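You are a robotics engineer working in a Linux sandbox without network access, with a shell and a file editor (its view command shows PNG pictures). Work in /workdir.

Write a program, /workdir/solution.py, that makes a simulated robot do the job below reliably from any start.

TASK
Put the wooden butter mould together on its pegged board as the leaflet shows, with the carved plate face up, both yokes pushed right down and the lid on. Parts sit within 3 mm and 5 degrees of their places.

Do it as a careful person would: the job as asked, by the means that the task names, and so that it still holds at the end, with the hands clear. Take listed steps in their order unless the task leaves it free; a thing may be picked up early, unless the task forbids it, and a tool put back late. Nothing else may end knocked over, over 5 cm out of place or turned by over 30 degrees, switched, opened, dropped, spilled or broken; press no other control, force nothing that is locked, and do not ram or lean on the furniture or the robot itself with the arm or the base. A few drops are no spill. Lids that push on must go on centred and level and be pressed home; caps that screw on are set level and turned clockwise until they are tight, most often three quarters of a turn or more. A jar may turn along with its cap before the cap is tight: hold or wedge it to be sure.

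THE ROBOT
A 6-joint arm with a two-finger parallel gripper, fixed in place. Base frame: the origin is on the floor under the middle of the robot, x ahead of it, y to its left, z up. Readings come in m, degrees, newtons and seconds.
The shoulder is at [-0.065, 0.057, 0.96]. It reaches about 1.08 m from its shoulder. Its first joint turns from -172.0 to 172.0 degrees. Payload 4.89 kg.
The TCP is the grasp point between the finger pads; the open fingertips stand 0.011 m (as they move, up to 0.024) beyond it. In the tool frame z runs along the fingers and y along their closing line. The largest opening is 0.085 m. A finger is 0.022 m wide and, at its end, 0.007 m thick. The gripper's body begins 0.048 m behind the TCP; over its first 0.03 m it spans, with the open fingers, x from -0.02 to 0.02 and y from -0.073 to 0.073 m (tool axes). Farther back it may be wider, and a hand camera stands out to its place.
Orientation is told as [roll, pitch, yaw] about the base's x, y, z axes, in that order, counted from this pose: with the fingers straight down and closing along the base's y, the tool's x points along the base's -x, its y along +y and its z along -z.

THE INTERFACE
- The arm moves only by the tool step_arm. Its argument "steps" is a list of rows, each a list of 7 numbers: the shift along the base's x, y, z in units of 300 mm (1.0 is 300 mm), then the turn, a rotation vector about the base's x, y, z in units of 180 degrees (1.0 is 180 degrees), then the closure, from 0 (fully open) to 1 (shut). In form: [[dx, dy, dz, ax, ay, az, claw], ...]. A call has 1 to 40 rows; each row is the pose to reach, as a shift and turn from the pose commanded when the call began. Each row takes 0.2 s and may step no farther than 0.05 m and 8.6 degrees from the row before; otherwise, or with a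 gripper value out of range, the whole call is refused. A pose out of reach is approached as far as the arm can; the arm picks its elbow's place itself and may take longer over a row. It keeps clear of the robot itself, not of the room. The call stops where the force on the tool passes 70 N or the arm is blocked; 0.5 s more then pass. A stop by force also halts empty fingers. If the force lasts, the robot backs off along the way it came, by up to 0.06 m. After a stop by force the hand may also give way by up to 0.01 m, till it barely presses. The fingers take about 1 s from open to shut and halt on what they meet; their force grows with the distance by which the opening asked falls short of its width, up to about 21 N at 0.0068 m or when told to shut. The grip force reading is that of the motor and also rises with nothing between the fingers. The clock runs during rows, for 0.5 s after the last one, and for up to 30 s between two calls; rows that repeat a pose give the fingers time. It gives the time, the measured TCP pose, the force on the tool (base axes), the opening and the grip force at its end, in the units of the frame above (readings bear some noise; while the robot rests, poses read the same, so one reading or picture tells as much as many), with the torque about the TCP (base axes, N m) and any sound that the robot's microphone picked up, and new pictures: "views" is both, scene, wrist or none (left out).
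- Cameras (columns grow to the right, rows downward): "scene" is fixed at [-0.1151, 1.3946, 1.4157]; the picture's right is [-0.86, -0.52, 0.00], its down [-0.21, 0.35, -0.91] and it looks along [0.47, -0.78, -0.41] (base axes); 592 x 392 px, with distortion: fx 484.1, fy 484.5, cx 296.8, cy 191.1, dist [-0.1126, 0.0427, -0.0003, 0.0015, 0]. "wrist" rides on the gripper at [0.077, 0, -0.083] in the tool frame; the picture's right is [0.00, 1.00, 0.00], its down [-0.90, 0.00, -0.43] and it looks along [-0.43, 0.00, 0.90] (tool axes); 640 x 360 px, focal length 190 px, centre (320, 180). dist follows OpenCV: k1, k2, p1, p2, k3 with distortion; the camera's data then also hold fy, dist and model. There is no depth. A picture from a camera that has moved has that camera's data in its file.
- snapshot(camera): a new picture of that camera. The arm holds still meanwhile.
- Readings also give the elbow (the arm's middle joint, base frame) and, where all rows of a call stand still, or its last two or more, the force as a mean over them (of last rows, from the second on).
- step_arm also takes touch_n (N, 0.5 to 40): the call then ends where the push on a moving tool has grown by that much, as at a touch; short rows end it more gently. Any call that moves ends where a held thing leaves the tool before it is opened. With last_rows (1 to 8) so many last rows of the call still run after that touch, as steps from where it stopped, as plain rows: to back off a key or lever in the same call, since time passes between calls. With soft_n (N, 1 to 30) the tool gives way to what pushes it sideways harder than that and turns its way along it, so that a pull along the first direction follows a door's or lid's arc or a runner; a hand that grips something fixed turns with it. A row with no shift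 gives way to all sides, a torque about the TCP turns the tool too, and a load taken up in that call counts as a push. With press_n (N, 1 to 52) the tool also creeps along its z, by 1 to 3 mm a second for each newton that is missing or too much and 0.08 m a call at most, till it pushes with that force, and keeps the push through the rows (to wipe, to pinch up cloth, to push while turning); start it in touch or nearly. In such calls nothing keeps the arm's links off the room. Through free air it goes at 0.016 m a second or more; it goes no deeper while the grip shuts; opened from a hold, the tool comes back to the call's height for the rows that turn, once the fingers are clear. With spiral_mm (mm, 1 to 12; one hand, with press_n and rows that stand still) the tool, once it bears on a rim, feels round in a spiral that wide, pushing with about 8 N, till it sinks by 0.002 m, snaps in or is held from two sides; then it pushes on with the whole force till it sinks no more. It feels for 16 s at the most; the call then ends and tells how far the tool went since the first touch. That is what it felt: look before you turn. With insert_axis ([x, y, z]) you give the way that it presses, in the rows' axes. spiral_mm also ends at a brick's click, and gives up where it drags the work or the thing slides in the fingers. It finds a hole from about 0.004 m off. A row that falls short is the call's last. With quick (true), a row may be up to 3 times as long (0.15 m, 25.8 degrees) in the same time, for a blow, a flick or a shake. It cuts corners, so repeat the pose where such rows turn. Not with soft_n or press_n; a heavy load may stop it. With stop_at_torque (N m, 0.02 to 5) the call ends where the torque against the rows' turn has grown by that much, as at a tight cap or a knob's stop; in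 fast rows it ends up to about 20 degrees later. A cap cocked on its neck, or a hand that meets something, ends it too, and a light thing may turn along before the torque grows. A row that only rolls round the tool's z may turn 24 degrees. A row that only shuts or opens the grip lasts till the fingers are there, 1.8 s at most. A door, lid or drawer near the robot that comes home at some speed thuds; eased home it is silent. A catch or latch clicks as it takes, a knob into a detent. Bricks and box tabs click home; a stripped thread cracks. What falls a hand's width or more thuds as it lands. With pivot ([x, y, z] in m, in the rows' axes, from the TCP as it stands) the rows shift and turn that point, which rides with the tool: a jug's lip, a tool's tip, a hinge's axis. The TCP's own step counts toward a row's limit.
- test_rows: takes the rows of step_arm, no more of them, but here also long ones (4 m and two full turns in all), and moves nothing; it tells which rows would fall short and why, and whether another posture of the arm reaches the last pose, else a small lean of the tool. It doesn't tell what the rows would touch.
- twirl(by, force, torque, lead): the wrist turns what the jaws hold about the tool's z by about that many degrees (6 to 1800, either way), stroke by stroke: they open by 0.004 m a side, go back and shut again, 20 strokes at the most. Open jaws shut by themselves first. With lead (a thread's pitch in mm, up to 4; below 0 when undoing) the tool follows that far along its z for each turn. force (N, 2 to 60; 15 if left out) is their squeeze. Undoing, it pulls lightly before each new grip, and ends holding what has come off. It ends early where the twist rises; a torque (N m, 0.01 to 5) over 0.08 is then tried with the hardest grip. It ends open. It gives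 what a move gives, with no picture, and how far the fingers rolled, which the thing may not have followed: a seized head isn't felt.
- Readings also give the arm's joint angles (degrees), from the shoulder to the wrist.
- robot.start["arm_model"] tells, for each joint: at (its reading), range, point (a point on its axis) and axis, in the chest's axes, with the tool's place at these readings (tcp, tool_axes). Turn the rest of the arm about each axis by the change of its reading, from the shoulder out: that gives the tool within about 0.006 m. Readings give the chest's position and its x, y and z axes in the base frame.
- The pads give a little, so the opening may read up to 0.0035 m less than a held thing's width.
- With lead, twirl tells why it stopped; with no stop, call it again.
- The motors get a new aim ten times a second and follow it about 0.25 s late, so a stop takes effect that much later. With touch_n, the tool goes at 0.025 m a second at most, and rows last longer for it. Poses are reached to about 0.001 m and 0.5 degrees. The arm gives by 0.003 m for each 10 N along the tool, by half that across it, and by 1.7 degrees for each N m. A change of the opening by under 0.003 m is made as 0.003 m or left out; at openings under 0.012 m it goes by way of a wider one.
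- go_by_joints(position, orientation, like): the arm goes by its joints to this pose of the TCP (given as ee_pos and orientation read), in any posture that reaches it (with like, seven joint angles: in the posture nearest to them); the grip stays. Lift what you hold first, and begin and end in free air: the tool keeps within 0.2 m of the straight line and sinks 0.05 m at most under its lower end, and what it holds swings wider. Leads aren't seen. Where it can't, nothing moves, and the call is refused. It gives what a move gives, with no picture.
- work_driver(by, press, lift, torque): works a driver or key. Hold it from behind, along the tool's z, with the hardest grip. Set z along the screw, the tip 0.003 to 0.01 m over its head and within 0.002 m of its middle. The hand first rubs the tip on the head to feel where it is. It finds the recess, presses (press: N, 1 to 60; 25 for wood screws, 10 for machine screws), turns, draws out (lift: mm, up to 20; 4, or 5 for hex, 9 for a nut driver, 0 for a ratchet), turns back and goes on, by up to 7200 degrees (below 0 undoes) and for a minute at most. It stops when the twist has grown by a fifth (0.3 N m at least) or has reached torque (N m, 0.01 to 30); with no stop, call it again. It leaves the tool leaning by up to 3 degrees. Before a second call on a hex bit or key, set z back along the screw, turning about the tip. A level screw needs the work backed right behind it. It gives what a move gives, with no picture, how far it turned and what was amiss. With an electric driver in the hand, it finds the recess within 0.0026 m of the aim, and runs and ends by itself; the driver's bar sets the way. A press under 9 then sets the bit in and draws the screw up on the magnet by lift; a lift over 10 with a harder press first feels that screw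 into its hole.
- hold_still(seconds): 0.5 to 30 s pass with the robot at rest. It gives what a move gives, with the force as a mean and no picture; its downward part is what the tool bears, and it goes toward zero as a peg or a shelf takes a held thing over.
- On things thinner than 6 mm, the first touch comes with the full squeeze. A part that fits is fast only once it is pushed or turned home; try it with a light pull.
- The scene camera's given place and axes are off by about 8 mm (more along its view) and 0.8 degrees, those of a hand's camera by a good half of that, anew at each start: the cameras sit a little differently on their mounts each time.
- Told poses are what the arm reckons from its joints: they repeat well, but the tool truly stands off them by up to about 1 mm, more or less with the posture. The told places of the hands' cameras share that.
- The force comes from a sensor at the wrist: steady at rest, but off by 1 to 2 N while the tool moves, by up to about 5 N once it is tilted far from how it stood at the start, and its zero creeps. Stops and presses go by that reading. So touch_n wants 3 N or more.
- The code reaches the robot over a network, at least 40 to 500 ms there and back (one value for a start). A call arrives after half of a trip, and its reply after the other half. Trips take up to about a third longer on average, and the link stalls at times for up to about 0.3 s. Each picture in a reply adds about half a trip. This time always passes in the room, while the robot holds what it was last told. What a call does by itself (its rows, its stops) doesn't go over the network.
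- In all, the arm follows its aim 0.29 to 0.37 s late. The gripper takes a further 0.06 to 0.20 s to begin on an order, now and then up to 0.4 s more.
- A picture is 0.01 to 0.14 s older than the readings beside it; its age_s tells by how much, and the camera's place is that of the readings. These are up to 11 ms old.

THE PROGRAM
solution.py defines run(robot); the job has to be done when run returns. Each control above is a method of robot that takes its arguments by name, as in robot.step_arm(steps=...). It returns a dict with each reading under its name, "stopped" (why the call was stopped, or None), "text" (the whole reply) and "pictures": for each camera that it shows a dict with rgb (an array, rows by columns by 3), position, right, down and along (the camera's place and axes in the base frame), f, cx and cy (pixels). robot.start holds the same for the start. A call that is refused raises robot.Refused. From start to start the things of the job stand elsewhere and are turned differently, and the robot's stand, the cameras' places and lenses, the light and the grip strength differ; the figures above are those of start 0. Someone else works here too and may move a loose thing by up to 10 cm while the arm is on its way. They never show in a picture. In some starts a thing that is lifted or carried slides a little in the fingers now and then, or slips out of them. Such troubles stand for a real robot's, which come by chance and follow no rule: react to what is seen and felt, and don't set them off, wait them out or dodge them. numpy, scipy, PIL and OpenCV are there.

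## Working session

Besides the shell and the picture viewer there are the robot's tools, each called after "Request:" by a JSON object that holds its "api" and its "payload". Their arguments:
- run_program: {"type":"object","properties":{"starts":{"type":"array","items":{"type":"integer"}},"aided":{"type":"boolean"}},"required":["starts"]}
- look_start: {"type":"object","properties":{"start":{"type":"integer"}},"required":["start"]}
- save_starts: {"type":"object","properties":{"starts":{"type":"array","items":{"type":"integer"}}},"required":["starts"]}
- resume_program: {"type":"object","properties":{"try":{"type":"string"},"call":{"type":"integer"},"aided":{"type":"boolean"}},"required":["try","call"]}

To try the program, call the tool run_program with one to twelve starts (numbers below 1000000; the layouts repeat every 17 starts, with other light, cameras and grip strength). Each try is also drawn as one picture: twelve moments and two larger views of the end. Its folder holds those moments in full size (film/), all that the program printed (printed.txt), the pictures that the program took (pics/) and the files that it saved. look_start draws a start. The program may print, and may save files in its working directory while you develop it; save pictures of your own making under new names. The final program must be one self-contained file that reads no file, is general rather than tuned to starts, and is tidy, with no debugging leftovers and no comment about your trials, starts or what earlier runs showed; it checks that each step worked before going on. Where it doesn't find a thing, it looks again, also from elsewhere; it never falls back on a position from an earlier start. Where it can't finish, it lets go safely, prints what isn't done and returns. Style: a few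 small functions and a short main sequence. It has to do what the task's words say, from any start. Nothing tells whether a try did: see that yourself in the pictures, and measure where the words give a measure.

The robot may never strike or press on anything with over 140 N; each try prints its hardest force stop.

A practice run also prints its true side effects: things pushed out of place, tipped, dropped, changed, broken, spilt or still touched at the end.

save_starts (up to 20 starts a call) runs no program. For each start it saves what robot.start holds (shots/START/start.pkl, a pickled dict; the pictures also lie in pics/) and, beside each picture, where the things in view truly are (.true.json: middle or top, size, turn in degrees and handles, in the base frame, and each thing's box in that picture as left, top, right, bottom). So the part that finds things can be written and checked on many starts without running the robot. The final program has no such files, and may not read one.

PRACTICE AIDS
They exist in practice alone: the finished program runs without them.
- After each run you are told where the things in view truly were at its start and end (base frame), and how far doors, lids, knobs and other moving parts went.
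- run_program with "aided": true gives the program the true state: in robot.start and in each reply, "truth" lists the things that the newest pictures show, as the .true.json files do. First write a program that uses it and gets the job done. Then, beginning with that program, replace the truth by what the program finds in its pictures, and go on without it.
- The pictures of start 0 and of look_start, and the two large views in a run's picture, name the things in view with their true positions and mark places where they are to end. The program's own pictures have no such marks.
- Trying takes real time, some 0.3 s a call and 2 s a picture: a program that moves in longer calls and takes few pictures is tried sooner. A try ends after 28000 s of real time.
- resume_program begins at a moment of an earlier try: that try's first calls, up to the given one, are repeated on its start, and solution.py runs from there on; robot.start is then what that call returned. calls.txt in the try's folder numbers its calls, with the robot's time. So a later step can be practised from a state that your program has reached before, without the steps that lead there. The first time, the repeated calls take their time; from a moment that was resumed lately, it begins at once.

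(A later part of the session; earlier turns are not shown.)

View /workdir/m0.png

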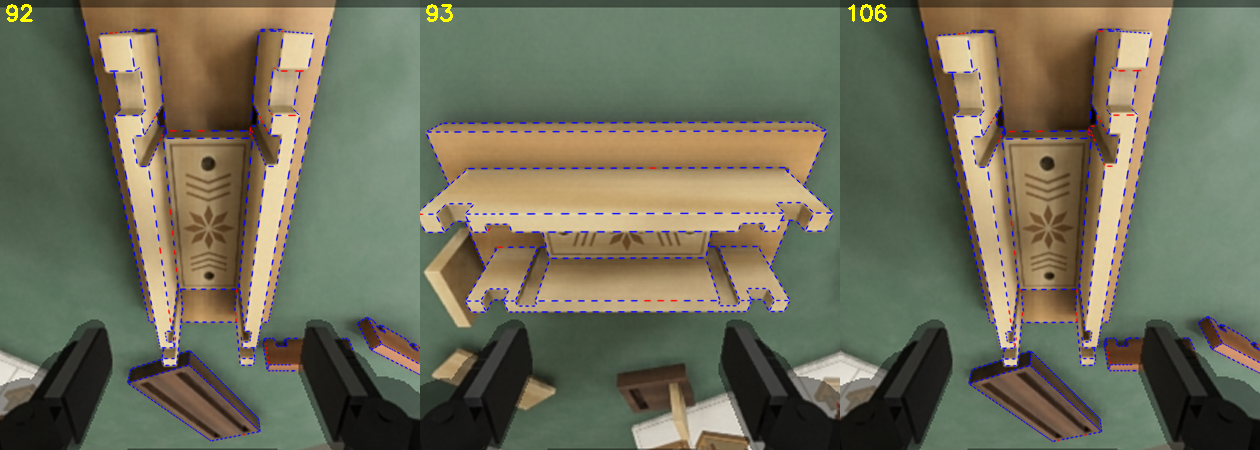

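```bash
cd /workdir; ls; ls dev; ls runs | tail -20; wc -l dev/p*.py; cat dev/build.sh dev/drops.sh dev/hooks.py dev/ed.py
```

```text
dev
m0.png
m1.png
pics
runs
shots
solution.py
start0
trace.txt
z.png
base.py
brief.sh
build.sh
cal5.pkl
collect.py
drops.sh
ed.py
exp1.py
fake.py
g1.py
h1.py
hooks.py
m1.py
m2.py
meas.py
mont.py
mos.py
p1.py
p1_core.py
p2_vision.py
p3_arm.py
p4_bench.py
p5_job.py
rec.sh
resume.py
show.py
t1.py
t2.py
t3.py
t4.py
w1.py
wig.py
015_start28
016_start24
017_start24
018_start24
019_start29
019_start30
019_start31
019_start32
019_start33
019_start37
019_start42
020_start0
020_start2
020_start4
020_start6
021_start2
022_start0
022_start2
022_start4
022_start7
   16 dev/p1.py
  110 dev/p1_core.py
  549 dev/p2_vision.py
  156 dev/p3_arm.py
  244 dev/p4_bench.py
  488 dev/p5_job.py
 1563 total
cd /workdir; cat dev/p1_core.py dev/p2_vision.py dev/p3_arm.py dev/p4_bench.py dev/p5_job.py $1 dev/hooks.py > solution.py; python3 -c "import solution"
sh dev/build.sh; echo "DROPS=$1; MOST_SETBACKS=14; MOST_STEPS=70" >> solution.py


# ======== practice hooks
import pickle, traceback, time
KNOWN=('time_s','ee_pos','orientation','ft_force','moment','grip_width','grasp_force','joint angles','elbow',"joints allow a turn about the tool's z of",'chest position','chest axes','mean force')
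CALLS=[]; LOG=[]; CTX={}
_print=print; OUT=[]
def print(*a,quiet=False):
    OUT.append(' '.join(map(str,a))); open('trace.txt','w').write('\n'.join(OUT)+'\n')
    if not OUT[-1].startswith(' '): _print(*a)
def _f(d): return ' '.join(f'{v:.2f}' for v in np.r_[d[:3]*1e3,np.degrees(d[3:])])
def trace(kind,*a):
    b=CTX.get('bench')
    if kind=='bench': CTX['bench']=a[0]
    elif kind=='view':
        v=a[0]; LOG.append(dict(pic=CTX['pic'],tool=v.tool,opening=v.opening,mount=v.mount.copy(),held=b.held and b.held.name,fits=[],
            things=[(t.name,SHAPES.index(t.shape),t.pose.copy(),t is b.held) for t in b.others()+[b.held]*bool(b.held)]))
        if b.held: LOG[-1]['things'][-1]=(b.held.name,SHAPES.index(b.held.shape),v.tool@b.in_hand,True)
    elif kind=='fit':
        ts,q=a; p=ts[0].pose
        if LOG: LOG[-1]['fits'].append(([(t.name,SHAPES.index(t.shape),t.pose.copy()) for t in ts],q))
        print(f'  [{len(LOG)-1}] fit {ts[0].name}x{len(ts)} {q:.2f} at {np.round(p[:3,3]*1e3,1).tolist()} yaw {heading(p[:3,0]):.2f} up {np.round(p[2,:3],2).tolist()}')
    elif kind=='hunted':
        t,q=a; trace('fit',[t],q); T=[x for x in CTX.get('truth',[]) if t.name.split()[-1] in x['name'] and 'holder' not in x['name']]
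        c=apply(t.pose,(t.shape.skin.min(0)+t.shape.skin.max(0))/2)
        print(f'     HUNTED [{len(LOG)-1}] {t.name} {q:.2f} at {np.round(c*1e3).tolist()} up {np.round(t.pose[2,:3],2).tolist()} off',min([round(np.linalg.norm(np.array(x['centre'])-c)*1e3,1) for x in T] or [None]))
    elif kind=='in hand': print('     in hand',np.round(a[0][:3,3]*1e3,2).tolist(),np.round((np.degrees(Rotation.from_matrix(a[0][:3,:3]@np.diag([1,-1,-1.])).as_euler('xyz'))+90)%180-90,2).tolist())
    elif kind in('creep','off'): print('    ',kind,_f(a[0]),*a[1:])
    elif kind in('short','pressed'): print('    ',kind,np.round(b.arm.tool[:3,:3].T@a[0][:3]*[1e3,1e3,-1e3],1).tolist(),b.arm.reply['ft_force'],b.arm.reply['moment'])
    else: print('    ',kind,*a)
SHAPES=[BOARD,PLATE,SIDE,END,YOKE,LID,LONG_HOLDER,SHORT_HOLDER,LEAFLET]
DROPS={}; RNG=np.random.default_rng()
class Spy:
    def __init__(s,r): s.r=r; s.n=0
    def __getattr__(s,k):
        f=getattr(s.r,k)
        if not callable(f) or k=='Refused': return f
        def g(**kw):
            b=CTX.get('bench'); fall=False
            if DROPS and k=='step_arm' and b and b.held:
                t=b.held
                if not hasattr(t,'fuse'): t.fuse=RNG.choice([1,2,2,2,2,3,4,5]) if RNG.random()<DROPS.get(t.name,0) else -1
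                fall=t.fuse==0; t.fuse-=1
                if fall:
                    rows=kw['steps']; i=RNG.integers(len(rows)); rows=(rows+rows[-1:]*3)[:i+3]
                    kw=dict(steps=rows[:i]+[x[:6]+[max(0.0,1-(b.arm.opening+0.012)/FULL_OPENING)] for x in rows[i:]])
            r=f(**kw); s.n+=1
            if fall: r=dict(r,stopped=f'practice drop of {t.name} at {r["ee_pos"]}')
            if k=='snapshot' and 'truth' in r: CTX['truth']=r['truth']
            if k=='snapshot':
                p=dict(r['pictures']['wrist']); p['rgb']=cv2.imencode('.png',p['rgb'])[1]; p['call']=s.n; CTX['pic']=p
            else:
                CALLS.append((s.n,k,{a:b for a,b in kw.items() if a!='steps'},len(kw.get('steps',[])),r['text']))
                extra=[l for l in r['text'].split('\n') if l.split(':')[0] not in KNOWN and 'as much as was asked' not in l and 'since the first touch' not in l and 'sank and bears' not in l]
                if extra: print('  !! call',s.n,extra,r['ee_pos'],r['grip_width'])
            CTX['time']=r.get('time_s',CTX.get('time'))
            return r
        return g
_run=run
def run(robot):
    spy=Spy(robot); t0=time.process_time()
    try: _run(spy)
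    except Exception: print(traceback.format_exc()[-900:])
    print('calls',spy.n,'pictures',len(LOG),'robot time',CTX.get('time'),'cpu',round(time.process_time()-t0))
    pickle.dump(LOG,open('log.pkl','wb')); pickle.dump(CALLS,open('calls.pkl','wb'))
def sub(path,old,new):
    path='/workdir/dev/'+path
    s=open(path).read(); assert s.count(old)==1,(path,old,s.count(old)); open(path,'w').write(s.replace(old,new))
def between(path,a,b,new):
    path='/workdir/dev/'+path
    s=open(path).read(); assert s.count(a)==1,(a,s.count(a)); i=s.index(a); j=s.index(b,i+1) if b else len(s); open(path,'w').write(s[:i]+new+s[j:])
```

```bash
cd /workdir; cat dev/p1_core.py dev/p3_arm.py
```

```text
"""Assemble the wooden butter mould on its pegged board.

Every part is a small solid model that is fitted to the edges in the wrist
camera's pictures: on the table, in the hand and on the mould.  Lengths are in
metres (millimetres in the models) and poses are 4 x 4 matrices.
"""
import contextlib
import copy
import functools
import itertools

import cv2
import numpy as np
from numpy.linalg import inv as inverse
from scipy.spatial.transform import Rotation

MM = 0.001
UP = np.array([0.0, 0.0, 1.0])
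FINGERS_DOWN = np.diag([-1.0, 1.0, -1.0])
FULL_OPENING = 0.085
TABLE_GUESS = 0.74


class Trouble(Exception):
    """A step did not work."""


class Lost(Trouble):
    """Something is not where it was thought to be."""


# ---------------------------------------------------------------- poses

def pose(position=(0, 0, 0), rotation=np.eye(3)):
    matrix = np.eye(4)
    matrix[:3, :3], matrix[:3, 3] = rotation, position
    return matrix


def turn(axis, degrees):
    return Rotation.from_euler(axis, degrees, degrees=True).as_matrix()


def from_rotvec(vector):
    return Rotation.from_rotvec(vector).as_matrix()


def to_rotvec(rotation):
    return Rotation.from_matrix(rotation).as_rotvec()


def apply(matrix, points):
    return np.asarray(points) @ matrix[:3, :3].T + matrix[:3, 3]


def raised(matrix, height):
    return pose(UP * height) @ matrix


def backed_off(tool, distance):
    return tool @ pose([0, 0, -distance])


def nudge(six):
    """The small motion given by a shift and a rotation vector."""
    return pose(six[:3], from_rotvec(six[3:]))


def difference(a, b):
    """Shift and rotation vector, in base axes, that lead from pose a to pose b."""
    return np.r_[b[:3, 3] - a[:3, 3], to_rotvec(b[:3, :3] @ a[:3, :3].T)]


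def spread(x, y, z, about_x, about_y, about_z):
    """How far a pose may be off, from millimetres and degrees."""
    return np.r_[np.array([x, y, z]) * MM, np.radians([about_x, about_y, about_z])]


def exceeds(motion, limits):
    return bool((np.abs(motion) > limits).any())


def unit(vectors):
    return vectors / np.maximum(np.linalg.norm(vectors, axis=-1, keepdims=True), 1e-12)


def wrapped(degrees):
    return (degrees + 180) % 360 - 180


def heading(vector):
    return np.degrees(np.arctan2(vector[1], vector[0]))


def lean_and_yaw(rotation):
    """Split a tool orientation into a lean (rotation vector) and a yaw (degrees)."""
    axis = np.cross(-UP, rotation[:, 2])
    lean = unit(axis) * np.arctan2(np.linalg.norm(axis), -rotation[2, 2])
    return lean, heading((from_rotvec(-lean) @ rotation @ FINGERS_DOWN)[:, 0])


def tool_rotation(yaw, forward=0.0):
    """Fingers down at this yaw, then swung forward, away from the camera's side."""
    return turn("z", yaw) @ turn("y", -forward) @ FINGERS_DOWN


def fingertip(opening):
    """How far the fingertips stand beyond the TCP."""
    return np.sqrt(0.0571 ** 2 - (opening / 2 - 0.0049) ** 2) - 0.0323



# ---------------------------------------------------------------- the arm

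class Arm:
    """Straight moves to absolute poses, and the arm's reach."""

    JOINTS = [0, 1, 3, 4, 5, 6]

    def __init__(self, robot):
        self.robot = robot
        model = robot.start["arm_model"]
        chest = pose(robot.start["chest position"], np.array(robot.start["chest axes"]).T)
        self.points = apply(chest, model["point"])[self.JOINTS]
        self.axes = np.array(model["axis"])[self.JOINTS] @ chest[:3, :3].T
        self.home_joints = np.array(model["at"])[self.JOINTS]
        self.limits = np.array(model["range"])[self.JOINTS] + [[5, -5], [5, -5], [14, -5], [5, -5], [5, -5], [4, -4]]
        self.home = chest @ pose(model["tcp"], np.array(model["tool_axes"]).T)
        self.base, self.stand = self.points[0] * [1, 1, 0], self.points[0] - 0.16 * UP
        self.claw = 0.0
        self.read(robot.start)
        self.aim = self.tool

    def read(self, reply):
        self.reply = reply
        self.tool = pose(reply["ee_pos"], turn("xyz", reply["orientation"]) @ FINGERS_DOWN)
        self.joints = np.array(reply["joint angles"])[self.JOINTS]
        self.opening = reply["grip_width"]

    def outward(self, position):
        return unit((position - self.base) * [1, 1, 0])

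    def forward(self, joints):
        """The tool's pose, and the joints' axes and places, at these joint angles."""
        motion, axes, points = np.eye(4), [], []
        for point, axis, angle in zip(self.points, self.axes, np.radians(joints - self.home_joints)):
            axes.append(motion[:3, :3] @ axis)
            points.append(apply(motion, point))
            rotation = cv2.Rodrigues(unit(axis) * angle)[0]
            motion = motion @ pose(point - rotation @ point, rotation)
        return motion @ self.home, np.array(axes), np.array(points)

    def solve(self, goal):
        """Joint angles for a tool pose, or None where it is out of easy reach."""
        swing = heading(self.outward(goal[:3, 3])) - 12
        joints = np.array([swing, 25, 90, 115, 90, swing - lean_and_yaw(goal[:3, :3])[1]], float)
        for _ in range(20):
            tool, axes, points = self.forward(joints)
            error = difference(tool, goal)
            if np.abs(error).max() < 3e-4:
                joints[5] = wrapped(joints[5])
                inside = (joints > self.limits[:, 0]) & (joints < self.limits[:, 1])
                return joints if inside.all() and 25 < joints[4] < 155 else None
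            rates = np.hstack([np.cross(axes, tool[:3, 3] - points), axes])
            change = np.degrees(np.linalg.solve(rates @ rates.T + 1e-4 * np.eye(6), rates @ error))
            joints += change * min(1, 25 / np.abs(change).max())
        return None

    def within_reach(self, goal):
        """The goal, drawn towards the middle of the arm's range as far as need be."""
        way = self.outward(goal[:3, 3]) * np.sign(0.55 - np.linalg.norm((goal[:3, 3] - self.base)[:2]))
        drawn = (pose(way * distance) @ goal for distance in np.arange(0, 0.3, 0.02))
        return next((p for p in drawn if self.solve(p) is not None), None)

    def path(self, start, goal, step):
        """Poses from the start to the goal, turning the way that the wrist allows."""
        (lean0, yaw0), (lean1, yaw1) = lean_and_yaw(start[:3, :3]), lean_and_yaw(goal[:3, :3])
        swing = wrapped(heading(self.outward(goal[:3, 3])) - heading(self.outward(start[:3, 3])))
        twist = wrapped(yaw1 - yaw0)
        if abs(twist) + abs(swing) > 5:
            rolls = [self.solve(end) for end in (start, goal)]
            rolls = [self.joints[5] if joints is None else joints[5] for joints in rolls]
            twist += 360 * round((swing + rolls[0] - rolls[1] - twist) / 360)
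        shift = goal[:3, 3] - start[:3, 3]
        angle = np.hypot(twist, np.degrees(np.linalg.norm(lean1 - lean0)))
        count = int(max(1, np.ceil(np.linalg.norm(shift) / step), np.ceil(angle / 7)))
        return [pose(start[:3, 3] + t * shift,
                     from_rotvec(lean0 + t * (lean1 - lean0)) @ tool_rotation(yaw0 + t * twist))
                for t in np.linspace(0, 1, count + 1)[1:]]

    def follow(self, poses, settle=1, **options):
        """Go through these poses.  Tells whether the arm got to the last one unhindered."""
        while poses:
            batch, poses = poses[:22], poses[22:]
            rows = [[*(difference(self.aim, p) / np.repeat([0.3, np.pi], 3)).tolist(), self.claw] for p in batch]
            self.read(self.robot.step_arm(steps=rows + rows[-1:] * (0 if poses else settle), **options))
            line = unit(batch[-1][:3, 3] - self.aim[:3, 3])
            if "out of reach" in self.reply["text"] or (self.reply["stopped"] and "touch_n" not in options):
                self.aim = self.tool
                return False
            if self.reply["stopped"]:
                self.aim = pose(line * (line @ (self.tool[:3, 3] - batch[-1][:3, 3]))) @ batch[-1]
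                return False
            self.aim = batch[-1]
        return True

    def go(self, poses, settle=1, **options):
        if not self.follow(poses, settle, **options):
            raise Trouble(f"the arm stopped short ({self.reply['stopped'] or 'out of reach'})")

    def move(self, goal, step=0.04, settle=1):
        self.go(self.path(self.aim, goal, step), settle)

    def feel(self, goal, force=5.0, step=0.005):
        """Go slowly towards the goal.  Tells whether the tool touched something."""
        touched = not self.follow(self.path(self.aim, goal, step), settle=0, touch_n=force)
        if touched and "as was asked" not in (self.reply["stopped"] or ""):
            raise Trouble(f"the arm stopped short ({self.reply['stopped'] or 'out of reach'})")
        return touched

    def feel_round(self):
        """Press lightly and circle until the held part sinks.  Gives how far it sank."""
        height = self.tool[2, 3]
        self.read(self.robot.step_arm(steps=[[0.0] * 6 + [self.claw]] * 3, press_n=8, spiral_mm=4))
        self.aim = self.tool
        return height - self.tool[2, 3]

    def rub(self, shift):
        """Press down lightly and move sideways."""
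        self.go(self.path(self.aim, pose(shift) @ self.aim, 0.01), press_n=5, insert_axis=[0, 0, -1])
        self.aim = self.tool

    def true_up(self, goal, tolerance):
        """Bring the tool's yaw within this many degrees of the goal's.  Tiny turns only work with a run-up."""
        bias = 0.0
        for attempt in range(8):
            error = np.degrees(difference(self.tool, goal)[5])
            trace("yaw", round(error, 2))
            if abs(error) < tolerance:
                return
            bias += 0.4 * error * (attempt > 0)
            self.go([pose(self.aim[:3, 3], turn("z", angle) @ goal[:3, :3])
                     for angle in (bias + 1.5 * BOTH[attempt % 2], bias)])

    def land(self, goal, tip, run_up):
        """Bring this point of the tool exactly over its goal.  Tiny shifts only work with a run-up."""
        aim = pose(goal[:3, 3], self.aim[:3, :3])
        for attempt in range(7):
            error = (apply(goal, tip) - apply(self.tool, tip)) * [1, 1, 0]
            trace("creep", np.r_[error, difference(self.tool, goal)[3:]])
            if attempt and np.linalg.norm(error) < (0.2 + 0.03 * attempt) * MM:
                return
            aim = pose(error * (0, 0.9, 0.6)[min(attempt, 2)]) @ aim
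            self.go([pose(run_up) @ aim, aim])

    def grip(self, opening):
        self.claw = float(np.clip(1 - opening / FULL_OPENING, 0, 1))
        self.follow([self.aim], settle=2)

    def retreat(self, distance):
        """Draw the hand back along its fingers, as far as the arm reaches."""
        steps = [backed_off(self.aim, d) for d in np.arange(distance, 0, -0.012)[::-1]]
        self.go([p for p in steps if self.solve(p) is not None], settle=2)
        if exceeds(difference(self.aim, self.tool), spread(1.3, 1.3, 1.3, 0.7, 0.7, 0.7)):
            trace("resync", np.round(difference(self.aim, self.tool) / spread(1, 1, 1, 1, 1, 1), 1))
            self.aim = self.tool
```

```bash
cd /workdir; cat dev/p4_bench.py
```

```text
# ---------------------------------------------------------------- the bench

GOOD_FIT = 0.72
SLIGHTLY = spread(1, 1, 0.3, 0, 0, 0.6)
SOMEWHAT = spread(5, 5, 0.5, 0, 0, 3)
HOLDER_FLOOR = 0.010
PARTS_TOP = 0.10


def filled_holder(name, shape, holder, yaw):
    """Two like parts standing face to face in their holder."""
    twins = [Thing(name, shape, pose(rotation=turn("z", yaw + flip)) @ pose([0, -0.029, HOLDER_FLOOR]))
             for flip in (0, 180)]
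    return twins + [Thing("holder", holder)]


def mark(group, found):
    for thing in group:
        thing.found = found


class Bench:
    """The robot and what it knows of the table.  Things that move together form a group."""

    def __init__(self, robot):
        self.robot, self.arm, self.mount = robot, Arm(robot), np.eye(4)
        self.views = [View(robot.start["pictures"]["wrist"], self.arm.tool, self.arm.opening, self.mount)]
        self.camera_in_hand = inverse(self.arm.tool) @ self.views[0].told
        self.table = Table(self.views, self.arm.base)
        self.mould, self.leaflet = [Thing("board", BOARD)], Thing("leaflet", LEAFLET)
        self.groups = [self.mould, [Thing("lid", LID)], [Thing("plate", PLATE)],
                       filled_holder("long side", SIDE, LONG_HOLDER, 0), filled_holder("end", END, SHORT_HOLDER, 90),
                       [Thing("yoke", YOKE)], [Thing("yoke", YOKE)]]
        self.held, self.as_gripped, self.in_hand, self.held_fit = None, None, None, 0.0
        self.calibrated = False

    def others(self, *things):
        """All things whose places are known, but for these and the one in the hand."""
        return [t for t in [self.leaflet, *itertools.chain(*self.groups)] if t.found and t not in (self.held, *things)]

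    def set_apart(self, thing):
        for group in self.groups:
            group[:] = [t for t in group if t is not thing]
        self.groups = [group for group in self.groups if group] + [[thing]]
        thing.handled = True

    def lose(self, part, reason):
        """Note that a part has to be searched for.  Gives the trouble to raise."""
        self.set_apart(part)
        part.found = False
        return Lost(f"the {part.name} {reason}")

    def look(self):
        picture = self.robot.snapshot(camera="wrist")["pictures"]["wrist"]
        view = View(picture, camera_pose(picture) @ inverse(self.camera_in_hand), self.arm.opening, self.mount)
        trace("view", view)
        if self.held:
            self.gauge_held(view)
            view.blank(view.clear, self.held.skin, margin=2)
        return view

    def gauge_held(self, view):
        """Measure how the part lies in the hand.  The clearest picture counts, unless the part has since slid."""
        part, twist, fits = self.held, 2 if self.held.shape is LID else 0.3, []
        pads = view.tool @ pose([0, 0, fingertip(view.opening) - 0.008])
        for sigma in ((0.8, 0.8, 0.2, 0.05, 0.08, twist), (0.6, 0.8, 5, 0.05, 0.1, twist), (5, 0.8, 5, 0.1, 5, 2 * twist)):
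            part.pose = view.tool @ self.in_hand
            score = self.refit([view], [part], spread(*sigma), frame=pads)
            fits.append((score - 0.05 * len(fits), score, part.pose))
        (_, steady, unmoved), (_, score, place) = fits[0], max(fits, key=lambda f: f[0])
        trace("slid", *[round(f[1], 2) for f in fits], np.round(difference(inverse(view.tool) @ unmoved, inverse(view.tool) @ place) / spread(1, 1, 1, 1, 1, 1), 1))
        slide = difference(unmoved, place)
        if score > self.held_fit or (score > GOOD_FIT and slide[2] < MM and exceeds(slide, spread(2, 2, 2, 2, 2, 2))):
            self.in_hand, self.held_fit = inverse(view.tool) @ place, score
        elif steady < 0.5:
            self.held_fit = steady
        part.pose = view.tool @ self.in_hand
        trace("in hand", self.in_hand)

    def refit(self, views, things, sigma, **options):
        score = fit(views, things, self.others(*things), sigma, **options)
        trace("fit", things, score)
        return score

    # ------------------------------------------------------------ keeping clear

    def gap(self, tool, opening, ignore=(), load=None):
        """The least distance from the hand, and from a load (shape, pose in the hand), to the things."""
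        near = [t.skin for t in self.others(*ignore) if np.linalg.norm(t.centre - tool[:3, 3]) < 0.55]
        points = apply(inverse(tool), np.vstack([*near, UP * 9]))
        gap = hand_distance(points, opening)
        return min(gap, load[0].distance(apply(inverse(load[1]), points))) if load else gap

    def headroom(self, tool, opening, load=None):
        """How high the lowest point of the hand, or of its load, is above the table."""
        points = np.vstack([hand_points(opening), apply(load[1], load[0].skin)]) if load else hand_points(opening)
        return apply(tool, points)[:, 2].min() - self.table.height

    def wrist_is_clear(self, tool):
        """Whether the arm reaches this pose with its wrist clear of walls, table, things and the robot's stand."""
        joints = self.arm.solve(tool)
        if joints is None:
            return False
        wrist = np.vstack([self.arm.forward(joints)[2][3:], apply(tool, [0, 0, -0.24])])
        things = np.vstack([t.skin[::7] for t in self.others()] + [UP * 9])
        return (min(self.table.inset(point) for point in wrist) > 0.05 and wrist[:, 2].min() > self.table.height + 0.08
                and np.linalg.norm(things[:, None] - wrist, axis=2).min() > 0.075
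                and np.linalg.norm(wrist - self.arm.stand, axis=1).min() > 0.26)

    @property
    def load(self):
        return (self.held.shape, self.in_hand) if self.held else None

    def is_free(self, tool, margin=0.015):
        return self.gap(tool, self.arm.opening, load=self.load) > margin

    def travel(self, goal, step=0.04):
        """Go up, across above the parts and down to the goal."""
        arm = self.arm
        for headroom in PARTS_TOP + np.arange(0.012, 0.25, 0.03):
            ends = [arm.within_reach(raised(p, max(0, headroom - self.headroom(p, arm.opening, self.load))))
                    for p in (arm.aim, goal)]
            if any(end is None for end in ends):
                break
            across = arm.path(*ends, step)
            if all(self.headroom(p, arm.opening, self.load) > PARTS_TOP and self.is_free(p) for p in across[::2]):
                return arm.go(arm.path(arm.aim, ends[0], step) + across + arm.path(ends[1], goal, step), settle=2)
        raise Trouble("there is no clear way for the hand")

    def look_from(self, goals):
        """Pictures from those of these poses that are reachable and clear."""
        views = []
        for goal in map(self.arm.within_reach, goals):
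            if goal is not None and self.is_free(goal, 0.025) and self.wrist_is_clear(goal):
                self.travel(goal)
                views.append(self.look())
        return views

    # ------------------------------------------------------------ finding things

    def survey(self, round_number=0):
        """Pictures of the whole table, from other places in each round."""
        table, twist = self.table, (0, 45, -45)[round_number % 3]
        height = 0.32 + 0.06 * bool(self.held)
        spots = [(-0.14, 0.27), (-0.14, 0), (-0.14, -0.27), (0.08, -0.27), (0.08, 0), (0.08, 0.27)]
        spots = [apply(table.pose, [x - 0.08 * bool(twist), y, height]) for x, y in spots]
        if np.linalg.norm(spots[-1] - self.arm.aim[:3, 3]) < np.linalg.norm(spots[0] - self.arm.aim[:3, 3]):
            spots.reverse()
        return self.look_from(pose(spot, tool_rotation(table.yaw + twist)) for spot in spots)

    def find_table(self):
        arm = self.arm
        arm.move(raised(arm.aim, max(0, TABLE_GUESS + 0.32 - arm.aim[2, 3])))
        for twist in (0, 60, -60):
            middle = self.table.middle
            self.views += self.look_from([pose(middle + 0.32 * UP, tool_rotation(heading(arm.outward(middle)) + twist))])
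            self.table = Table(self.views, arm.base)

    def calibrate(self, views):
        """Find the camera's true mount and the table's height from views all round the board."""
        board = self.mould[0]
        azimuth = heading(self.arm.outward(board.centre)) - 12
        angles = ((0, 0, 0.26), (-90, 0, 0.21), (-90, 25, 0.23), (0, 25, 0.23), (90, 25, 0.23), (90, 0, 0.21))
        close = self.look_from(self.aimed_at(board.centre, azimuth + yaw, *rest) for yaw, *rest in angles)
        if len(close) < 3 or self.refit(close, self.mould, spread(8, 8, 3, 0, 0, 2),
                                        mount_sigma=spread(4, 4, 6, 0.5, 0.5, 0.5)) < GOOD_FIT:
            self.mount[:] = np.eye(4)
            return False
        for view in close + views:
            view.clear = view.beside_the_hand()
        seen = [view for view in views if support([view], self.mould, []) > 0.5]
        self.refit(close + seen, self.mould, spread(1, 1, 1, 0, 0, 0.5), mount_sigma=spread(1, 1, 1, 0.3, 0.3, 0.3))
        self.table = Table(self.views + views, self.arm.base, board.pose[2, 3])
        return True

    def aimed_at(self, target, yaw, forward, distance):
        """A tool pose from which the target shows above the fingers."""
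        rotation = tool_rotation(yaw, forward)
        return pose(target - rotation @ (self.camera_in_hand[:3, 3] + distance * np.array([-0.31, 0, 0.95])), rotation)

    def get_bearings(self):
        """Find the table, the leaflet and the board, and calibrate the camera on the board."""
        self.find_table()
        for round_number in range(3):
            views = self.survey(round_number)
            self.leaflet.pose, self.leaflet.found = locate_leaflet(views, self.table), True
            score = search(views, self.mould, [self.leaflet], self.table.corners(), [(np.eye(3), self.table.height)], 2)
            if score > 0.4 and self.calibrate(views):
                self.mould[0].found = self.calibrated = True
                return views
        raise Trouble("the board was not found")

    def find(self, views, group):
        """Search the table for a group that stands or lies level.  A part that was handled may have fallen over."""
        lead, height = group[0], self.table.height
        in_holder = lead.shape in (SIDE, END)
        rests = [(np.eye(3), height + HOLDER_FLOOR)] * in_holder
        if len(group) == 1 or not in_holder:
            rests += [(np.eye(3), height)]
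        if lead.handled:
            rests += [(turn(axis, angle), height) for axis, angle in (("x", 90), ("x", -90), ("y", 90), ("x", 180))]
        score = search(views, group, self.others(*group), self.table.corners(), rests)
        trace("fit", group, score)
        return score

    def look_round(self, views, part):
        """Search for a part round its last place, from close by.  Gives the support and the pose."""
        spot = np.r_[part.centre[:2], self.table.height]
        azimuth = heading(self.arm.outward(spot)) - 12
        views = sorted(views, key=lambda view: np.linalg.norm(view.camera[:3, 3] - spot))[:2] + self.look_from(
            self.aimed_at(spot + 0.04 * UP, azimuth + yaw, 20, 0.26) for yaw in (-120, -40, 40, 120))
        score = search_anyhow(views, part, self.others(part), spot, 0.05)
        if is_reversed(views, part):
            part.reverse()
        trace("hunted", part, score)
        return score, part.pose

    def hunt(self, views, part):
        """Search for a part that has slipped or been pushed: round its last place first, then all over the table."""
        last, finds = part.pose, [self.look_round(views, part)]
        if finds[0][0] < 0.85 and self.find(views, [part]) > 0.6:
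            finds.append(self.look_round(views, part))
        score, place = max(finds, key=lambda pair: pair[0])
        part.found = score > GOOD_FIT
        part.pose = place if part.found else last

    def take_stock(self, views=None):
        """Check where all things are, and search for those that are new or have moved."""
        for round_number in range(3):
            views = views if views and not round_number else self.survey(round_number)
            self.leaflet.pose = locate_leaflet(views, self.table)
            known = [group for group in self.groups if group[0].found and group[0] is not self.held]
            for group in known:
                self.refit(views, group, SOMEWHAT)
            for part in [group[0] for group in self.groups if group[0].handled and not group[0].found]:
                self.hunt(views, part)
            for group in known:
                mark(group, support(views, group, self.others(*group)) > GOOD_FIT)
            for group in [group for group in self.groups if not (group[0].handled or group[0].found)]:
                mark(group, self.find(views, group) > GOOD_FIT)
            if all(group[0].found for group in self.groups):
                return
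```

```bash
cd /workdir; sed -n 1,330p dev/p5_job.py
```

```text
# ---------------------------------------------------------------- taking hold

# The width that is gripped, and the height of the fingertips on the part.
GRIPS = {PLATE: (0.054, 0.004), SIDE: (0.012, 0.047), END: (0.012, 0.042), YOKE: (0.014, 0.026), LID: (0.030, 0.030)}


class Hold:
    """A way to grip a part: the tool's pose in the part's frame, and the openings."""

    def __init__(self, tips, approach, closing, width):
        axes = np.array([np.cross(closing, approach), closing, approach], float).T
        self.pose = pose(tips - fingertip(width) * axes[:, 2], axes)
        self.width, self.open = width, min(width + 0.024, FULL_OPENING)


def upright_holds(shape):
    width, height = GRIPS[shape]
    return [Hold(UP * height, -UP, [0, side, 0], width) for side in BOTH]


def is_workable(bench, part, tool, width, opening):
    """Whether the hand can come to this pose and grip the part there without touching anything else."""
    way = [backed_off(tool, distance) for distance in (0, 0.03, 0.06)]
    return (bench.headroom(tool, width) > 1.5 * MM and all(bench.wrist_is_clear(p) for p in way[::2])
            and all(bench.gap(p, opening, [part]) > 1.5 * MM for p in way))


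def sight(bench, part, sigma):
    """Take a picture and fit the part to it."""
    views = [bench.look()]
    if bench.refit(views, [part], sigma) < GOOD_FIT or (part.shape is PLATE and is_reversed(views, part)):
        raise bench.lose(part, "does not lie as it did")


def approach(bench, part, hold):
    """Bring the fingers near the part, and see that it is still where it was."""
    bench.arm.grip(hold.open)
    bench.travel(backed_off(part.pose @ hold.pose, 0.06))
    sight(bench, part, SOMEWHAT)
    bench.arm.move(backed_off(part.pose @ hold.pose, 0.045), settle=0)


def take(bench, part, hold):
    """Grip the part and lift it a little."""
    arm = bench.arm
    approach(bench, part, hold)
    if arm.feel(part.pose @ hold.pose, 4):
        raise bench.lose(part, "is not clear of the fingers")
    sight(bench, part, SLIGHTLY * 0.7)
    arm.move(part.pose @ hold.pose, settle=0)
    arm.grip(0)
    if abs(arm.opening - hold.width) > 0.004:
        arm.grip(hold.open)
        raise bench.lose(part, "is not between the fingers")
    bench.set_apart(part)
    # The pads centre the part between them and lay its flat faces along theirs.
    meant = inverse(hold.pose)
    slip = difference(meant, inverse(arm.tool) @ part.pose) * [1, 0, 1, 0, 1, part.shape is LID]
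    bench.held, bench.held_fit = part, 0.0
    bench.in_hand = bench.as_gripped = pose(meant[:3, 3] + slip[:3], from_rotvec(slip[3:]) @ meant[:3, :3])
    arm.move(raised(arm.aim, 0.016), step=0.008, settle=0)
    arm.move(backed_off(arm.aim, 0.02), step=0.015, settle=0)


def let_go(bench, margin):
    arm = bench.arm
    bench.held.pose = arm.tool @ bench.in_hand
    bench.held = None
    arm.grip(arm.opening + margin)
    arm.retreat(0.045)


# ---------------------------------------------------------------- setting parts up

def resting(shape, up, spot=np.zeros(3), yaw=0.0):
    """The pose of a shape that stands on this spot with this one of its axes pointing up."""
    edge = np.eye(3)[int(abs(up[0]) > 0.5)]
    rotation = turn("z", yaw) @ np.array([edge, np.cross(up, edge), up])
    return pose(spot - rotation @ shape.centre + UP * (shape.centre @ up - (shape.skin @ up).min()), rotation)


def upward_axis(place):
    """The axis of a part, with its sign, that points most nearly up."""
    index = np.abs(place[2, :3]).argmax()
    return np.eye(3)[index] * np.sign(place[2, index])


def leaning_holds(shape, up, closing, new_up):
    """Holds that can turn the part about the closing line until new_up points up, each with how poor a grip it is."""
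    along = np.cross(closing, up)
    length, height, width = np.abs([along, up, closing]) @ shape.size
    pad = lattice(np.linspace(-0.009, 0.009, 5), [0], -np.arange(0.002, 0.03, 0.004)).reshape(-1, 3)
    leans = (along @ new_up) * np.array([45, 35, 55]) if along @ new_up else [0, 20, -20, 40, -40]
    for lean, side in itertools.product(np.radians(leans), BOTH):
        lowest = 0.003 + 0.011 * abs(np.sin(lean))
        heights = np.unique(np.linspace(lowest, max(lowest, 0.9 * height), 7))
        for x, z in itertools.product(np.linspace(-0.4, 0.4, 9) * length, heights):
            hold = Hold(shape.centre + x * along + (z - height / 2) * up, -np.cos(lean) * up - np.sin(lean) * along,
                        side * closing, width)
            contact = (apply(hold.pose, pad + UP * fingertip(width)) - shape.centre) @ np.array([along, up]).T
            contact = contact[(np.abs(contact) < [length / 2, height / 2]).all(1)]
            if (len(contact) > 2 and hand_distance(apply(inverse(hold.pose), shape.skin), hold.open) > 2 * MM
                    and apply(resting(shape, new_up) @ hold.pose, hand_points(width))[:, 2].min() > 2 * MM):
                yield (np.linalg.norm(contact.mean(0)) + 0.025) / min(len(contact), 20) ** 0.5, hold


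@functools.cache
def handlings(shape, up, turning):
    """Good holds, each with the axis that it brings up: by a quarter turn towards upright, or by no turn."""
    up, (x, y, z) = np.array(up), np.eye(3)
    if not turning:
        ways = [(axis, up) for axis in (x, y, z) if not axis @ up and axis @ shape.size < 0.082]
    elif up[1]:
        ways = [(x, z)] if shape is END else [(z, x), (z, -x)]
    else:
        ways = [(y, x), (y, -x)] if up[2] < 0 else [(y, z)] * bool(up[0])
    rated = [(poorness, hold, new_up) for closing, new_up in ways
             for poorness, hold in leaning_holds(shape, up, closing, new_up)]
    return [(hold, new_up) for _, hold, new_up in sorted(rated, key=lambda entry: entry[0])[:60]]


def is_handy(bench, part, place):
    """Whether a part in this place can be gripped for its next step."""
    turns = handlings(part.shape, tuple(upward_axis(place)), True)[:8]
    return any(is_workable(bench, part, place @ hold.pose, hold.width, hold.open + 0.01)
               for hold in [hold for hold, _ in turns] or upright_holds(part.shape))


def free_places_on_table(bench, part, up, in_hand, width):
    """Clear places within easy reach where the hand can stand the part with this axis up."""
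    table = bench.table
    spots = apply(table.pose, lattice(*[np.arange(0.14 - h, h - 0.14, 0.05) for h in table.half], [0]).reshape(-1, 3))
    things = np.vstack([t.skin[::11] for t in bench.others(part)])
    room = np.linalg.norm(spots[:, None, :2] - things[:, :2], axis=2).min(1)
    stretch = np.abs(np.linalg.norm((spots - bench.arm.base)[:, :2], axis=1) - 0.62)
    for spot in spots[np.argsort(stretch - 3 * np.minimum(room, 0.16))[:16]]:
        for yaw in heading(bench.arm.outward(spot)) + np.array([0, 180, 90, -90, 45, -45, 135, -135]):
            place = resting(part.shape, up, spot, yaw)
            tool = raised(place, 0.008) @ inverse(in_hand)
            if (is_workable(bench, part, tool, width, width + 0.02)
                    and bench.gap(tool, width, [part], (part.shape, in_hand)) > 0.04):
                yield place


def handy_place(bench, part, up, in_hand, width):
    return next((p for p in free_places_on_table(bench, part, up, in_hand, width) if is_handy(bench, part, p)), None)


def set_down(bench, place):
    """Stand the held part in this place on the table."""
    arm, part = bench.arm, bench.held
    bench.travel(raised(place @ inverse(bench.in_hand), 0.05), step=0.025)
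    bench.look()
    goal = place @ inverse(bench.in_hand)
    arm.move(raised(goal, 0.03))
    arm.feel(raised(goal, -0.012), 3.5, step=0.003)
    let_go(bench, 0.016)
    part.pose = place


def free_the_hand(bench):
    """Put a held part down on a clear place, upright if the hand allows."""
    if bench.held:
        for up in (UP, upward_axis(bench.arm.tool @ bench.in_hand), *np.eye(3), *-np.eye(3)):
            for place in free_places_on_table(bench, bench.held, up, bench.in_hand, bench.arm.opening):
                return set_down(bench, place)
        raise Trouble(f"there is no room to put the {bench.held.name} down")


def rearrange(bench, part, turning):
    """Carry the part to a handier place, with or without a quarter turn.  Tells whether there was a way."""
    options = ((hold, up) for hold, up in handlings(part.shape, tuple(upward_axis(part.pose)), turning)
               if is_workable(bench, part, part.pose @ hold.pose, hold.width, hold.open))
    for hold, up in itertools.islice(options, 6):
        place = handy_place(bench, part, up, inverse(hold.pose), hold.width)
        if place is not None:
            trace("rearrange", part.name, upward_axis(part.pose), up, np.round(place[:2, 3], 2))
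            take(bench, part, hold)
            set_down(bench, place)
            return True
    return False


def free_lanes(bench, part):
    """Level shifts that take the part away from the things round it, those to a handy place first."""
    things = np.vstack([t.skin for t in bench.others(part)])
    things = things[things[:, 2] > part.skin[:, 2].min() + 2 * MM]
    lanes = [length * turn("z", angle)[:, 0] for length in (0.05, 0.09, 0.13, 0.18) for angle in range(0, 360, 20)]
    lanes = [lane for lane in lanes if bench.table.inset(part.centre + lane) > 0.12
             and all(part.shape.distance(apply(inverse(part.pose), things - t * lane)) > 0.02 * t
                     for t in (0.2, 0.4, 0.6, 0.8, 1))]
    return sorted(lanes, key=lambda lane: not is_handy(bench, part, pose(lane) @ part.pose))


def drag(bench, part):
    """Put the fingertips on top of a part that cannot be gripped, and slide it.  Tells whether there was a way."""
    arm, back = bench.arm, inverse(part.pose)
    top = np.r_[part.centre[:2], part.skin[:, 2].max()]
    holds = []
    for forward, twist in itertools.product((0, 25, 40, 50), (0, 25, -25, 90, -90)):
        _, closing, fingers = (back[:3, :3] @ tool_rotation(heading(arm.outward(top)) + twist, forward)).T
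        holds.append(Hold(apply(back, top + UP * 0.011 * np.sin(np.radians(forward))), fingers, closing, 0.0))
    for lane, hold in itertools.product(free_lanes(bench, part), holds):
        if all(is_workable(bench, part, pose(t * lane) @ part.pose @ hold.pose, 0.0, hold.open) for t in (0, 0.5, 1)):
            trace("drag", part.name, np.round(lane, 2))
            approach(bench, part, hold)
            arm.move(raised(part.pose @ hold.pose, 0.015))
            if not arm.feel(raised(arm.aim, -0.025), 4):
                raise bench.lose(part, "is not under the fingers")
            bench.set_apart(part)
            arm.rub(lane)
            arm.retreat(0.05)
            part.pose = pose(lane) @ part.pose
            return True
    return False


# ---------------------------------------------------------------- fitting parts in

# A part's place on the board: its turn, its distance from the middle and its height,
# and how far above this place it first meets the mould.
PLACES = {PLATE: (0, 0, 0.022, 0.008), SIDE: (0, 0.034, 0.012, 0.026), END: (90, 0.071, 0.022, 0.062),
          YOKE: (90, 0.094, 0.060, 0.024), LID: (0, 0, 0.072, 0.012)}
ORDER = (PLATE, SIDE, SIDE, END, END, YOKE, YOKE, LID)
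MOST_STEPS, MOST_SETBACKS = 50, 6


def places(shape):
    yaw, offset, height, _ = PLACES[shape]
    return [pose(rotation=turn("z", yaw + flip)) @ pose([0, -offset, height], turn("z", spin))
            for flip in (0, 180)[:1 + bool(offset)] for spin in (0, 180)[:1 + shape.symmetric]]


def free_places(bench, shape):
    taken = [apply(inverse(bench.mould[0].pose), t.pose[:3, 3]) for t in bench.mould if t.shape is shape]
    return [p for p in places(shape) if all(np.linalg.norm(p[:3, 3] - spot) > 0.02 for spot in taken)]


def wrist_roll(bench, part, tool, width, opening):
    """How far the wrist is rolled at this pose; without end where the hand cannot work there."""
    return abs(bench.arm.solve(tool)[5]) if is_workable(bench, part, tool, width, opening) else np.inf


def best_place(bench, part, in_hand, width):
    """The wrist's roll at the free place that it serves most easily, and that place."""
    board = bench.mould[0].pose
    return min(((wrist_roll(bench, part, board @ p @ inverse(in_hand), width, width + 0.002), p)
                for p in free_places(bench, part.shape)), key=lambda pair: pair[0])


def fetch(bench, shape):
    """Take up a part of this shape, or else make one ready to be taken up."""
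    parts = [t for t in bench.others(*bench.mould) if t.shape is shape]
    parts = [part for part in parts if part.handled] or parts
    if not parts:
        raise Lost("the next part is not in sight")
    options = [(wrist_roll(bench, part, part.pose @ hold.pose, hold.width, hold.open)
                + best_place(bench, part, inverse(hold.pose), hold.width)[0], part, hold)
               for part in parts if part.pose[2, 2] > 0.6 for hold in upright_holds(shape)]
    options = [option for option in options if np.isfinite(option[0])]
    if options:
        take(bench, *min(options, key=lambda option: option[0])[1:])
    elif not any(rearrange(bench, p, True) or rearrange(bench, p, False) or drag(bench, p) for p in parts):
        raise Trouble(f"the hand cannot get at the {parts[0].name}")


def measured(bench, views, thing, shape, sigma):
    """The pose of a thing on the mould, going by the edges of this shape alone."""
    stand_in = Thing(thing.name, shape, thing.pose)
    score = fit(views, [stand_in], bench.others(thing), sigma, frame=thing.pose)
    trace("local", round(score, 2), np.round(difference(np.eye(4), inverse(thing.pose) @ stand_in.pose) / spread(1, 1, 1, 1, 1, 1), 2))
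    return stand_in.pose


def exact_place(bench, views, shape, place):
    """The place in the base frame.  Ends and yokes go by the grooves and notches, since the sides have play."""
    board = bench.mould[0]
    if shape in (PLATE, SIDE):
        shift_group(bench.mould, measured(bench, views, board, BOARD, SLIGHTLY))
    place = board.pose @ place
    if shape not in (END, YOKE):
        return place
    crossings = []
    for side in (part for part in bench.mould if part.shape is SIDE):
        station = apply(inverse(side.pose), place[:3, 3]) * [1, 0, 0]
        near = SIDE.with_edges((SIDE.middles - station) @ unit(station) > -0.014)
        crossings.append(apply(measured(bench, views, side, near, spread(1, 1, 0.3, 0, 0, 0)), station))
    a, b = crossings
    return pose([*(a + b)[:2] / 2, place[2, 3]], turn("z", heading((b - a) * np.sign((b - a) @ place[:3, 0]))))


def measure_place(bench, place):
    """Look at the held part and its place from both sides.  Gives that place in the base frame."""
    part, board = bench.held, bench.mould[0]
    hover = raised(board.pose @ place @ inverse(bench.in_hand), PLACES[part.shape][3] + 0.045)
    away = hover[:3, 1] * (1 if hover[:3, 1] @ (hover[:3, 3] - board.centre) > 0 else -1)
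    shifts = [0.11 * away + 0.03 * UP, *(0.025 * side * away - 0.02 * hover[:3, 0] for side in (1, -1))]
    bench.held_fit = 0.0
    views = bench.look_from(pose(shift) @ hover for shift in shifts)
    if not views or bench.held_fit < 0.6:
        raise Trouble(f"the {part.name} lies oddly in the hand")
    if bench.refit(views[-2:], bench.mould, SOMEWHAT) < GOOD_FIT:
        raise Lost("the board is not where it was")
    return exact_place(bench, views[-2:], part.shape, place)


def lower_into_place(bench, place, entry):
    """Line the part up just above the rim and feel it down, circling where it catches.  Gives the height left."""
    arm, goal = bench.arm, place @ inverse(bench.in_hand)
    run_up = 0.003 * (goal[:3, 0] + goal[:3, 1] + UP)

    def height(in_hand=None):
        return (arm.tool @ (bench.in_hand if in_hand is None else in_hand))[2, 3] - place[2, 3]

    arm.move(raised(goal, entry + 0.022), step=0.015)
    arm.true_up(goal, np.degrees(0.45 * MM / bench.held.shape.size[0]))
    if arm.feel(pose(goal[:3, 3] + run_up + UP * (entry + 0.004), arm.aim[:3, :3]), 4):
        return height()
    arm.land(raised(goal, entry + 0.003), bench.in_hand[:3, 3], run_up)
    arm.feel(raised(arm.aim, -height() - 0.006), 4, step=0.0022)
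    trace("short", difference(goal, arm.tool))
    for _ in range(3):
        if 0.002 < height() < 0.009:
            bench.look()
        # A long side is too narrow for the camera to tell a slide in the fingers from a catch at one end.
        if height(bench.as_gripped if bench.held.shape is SIDE else None) < 0.002 or arm.feel_round() < 0.002:
            break
    trace("short", difference(goal, arm.tool))
```

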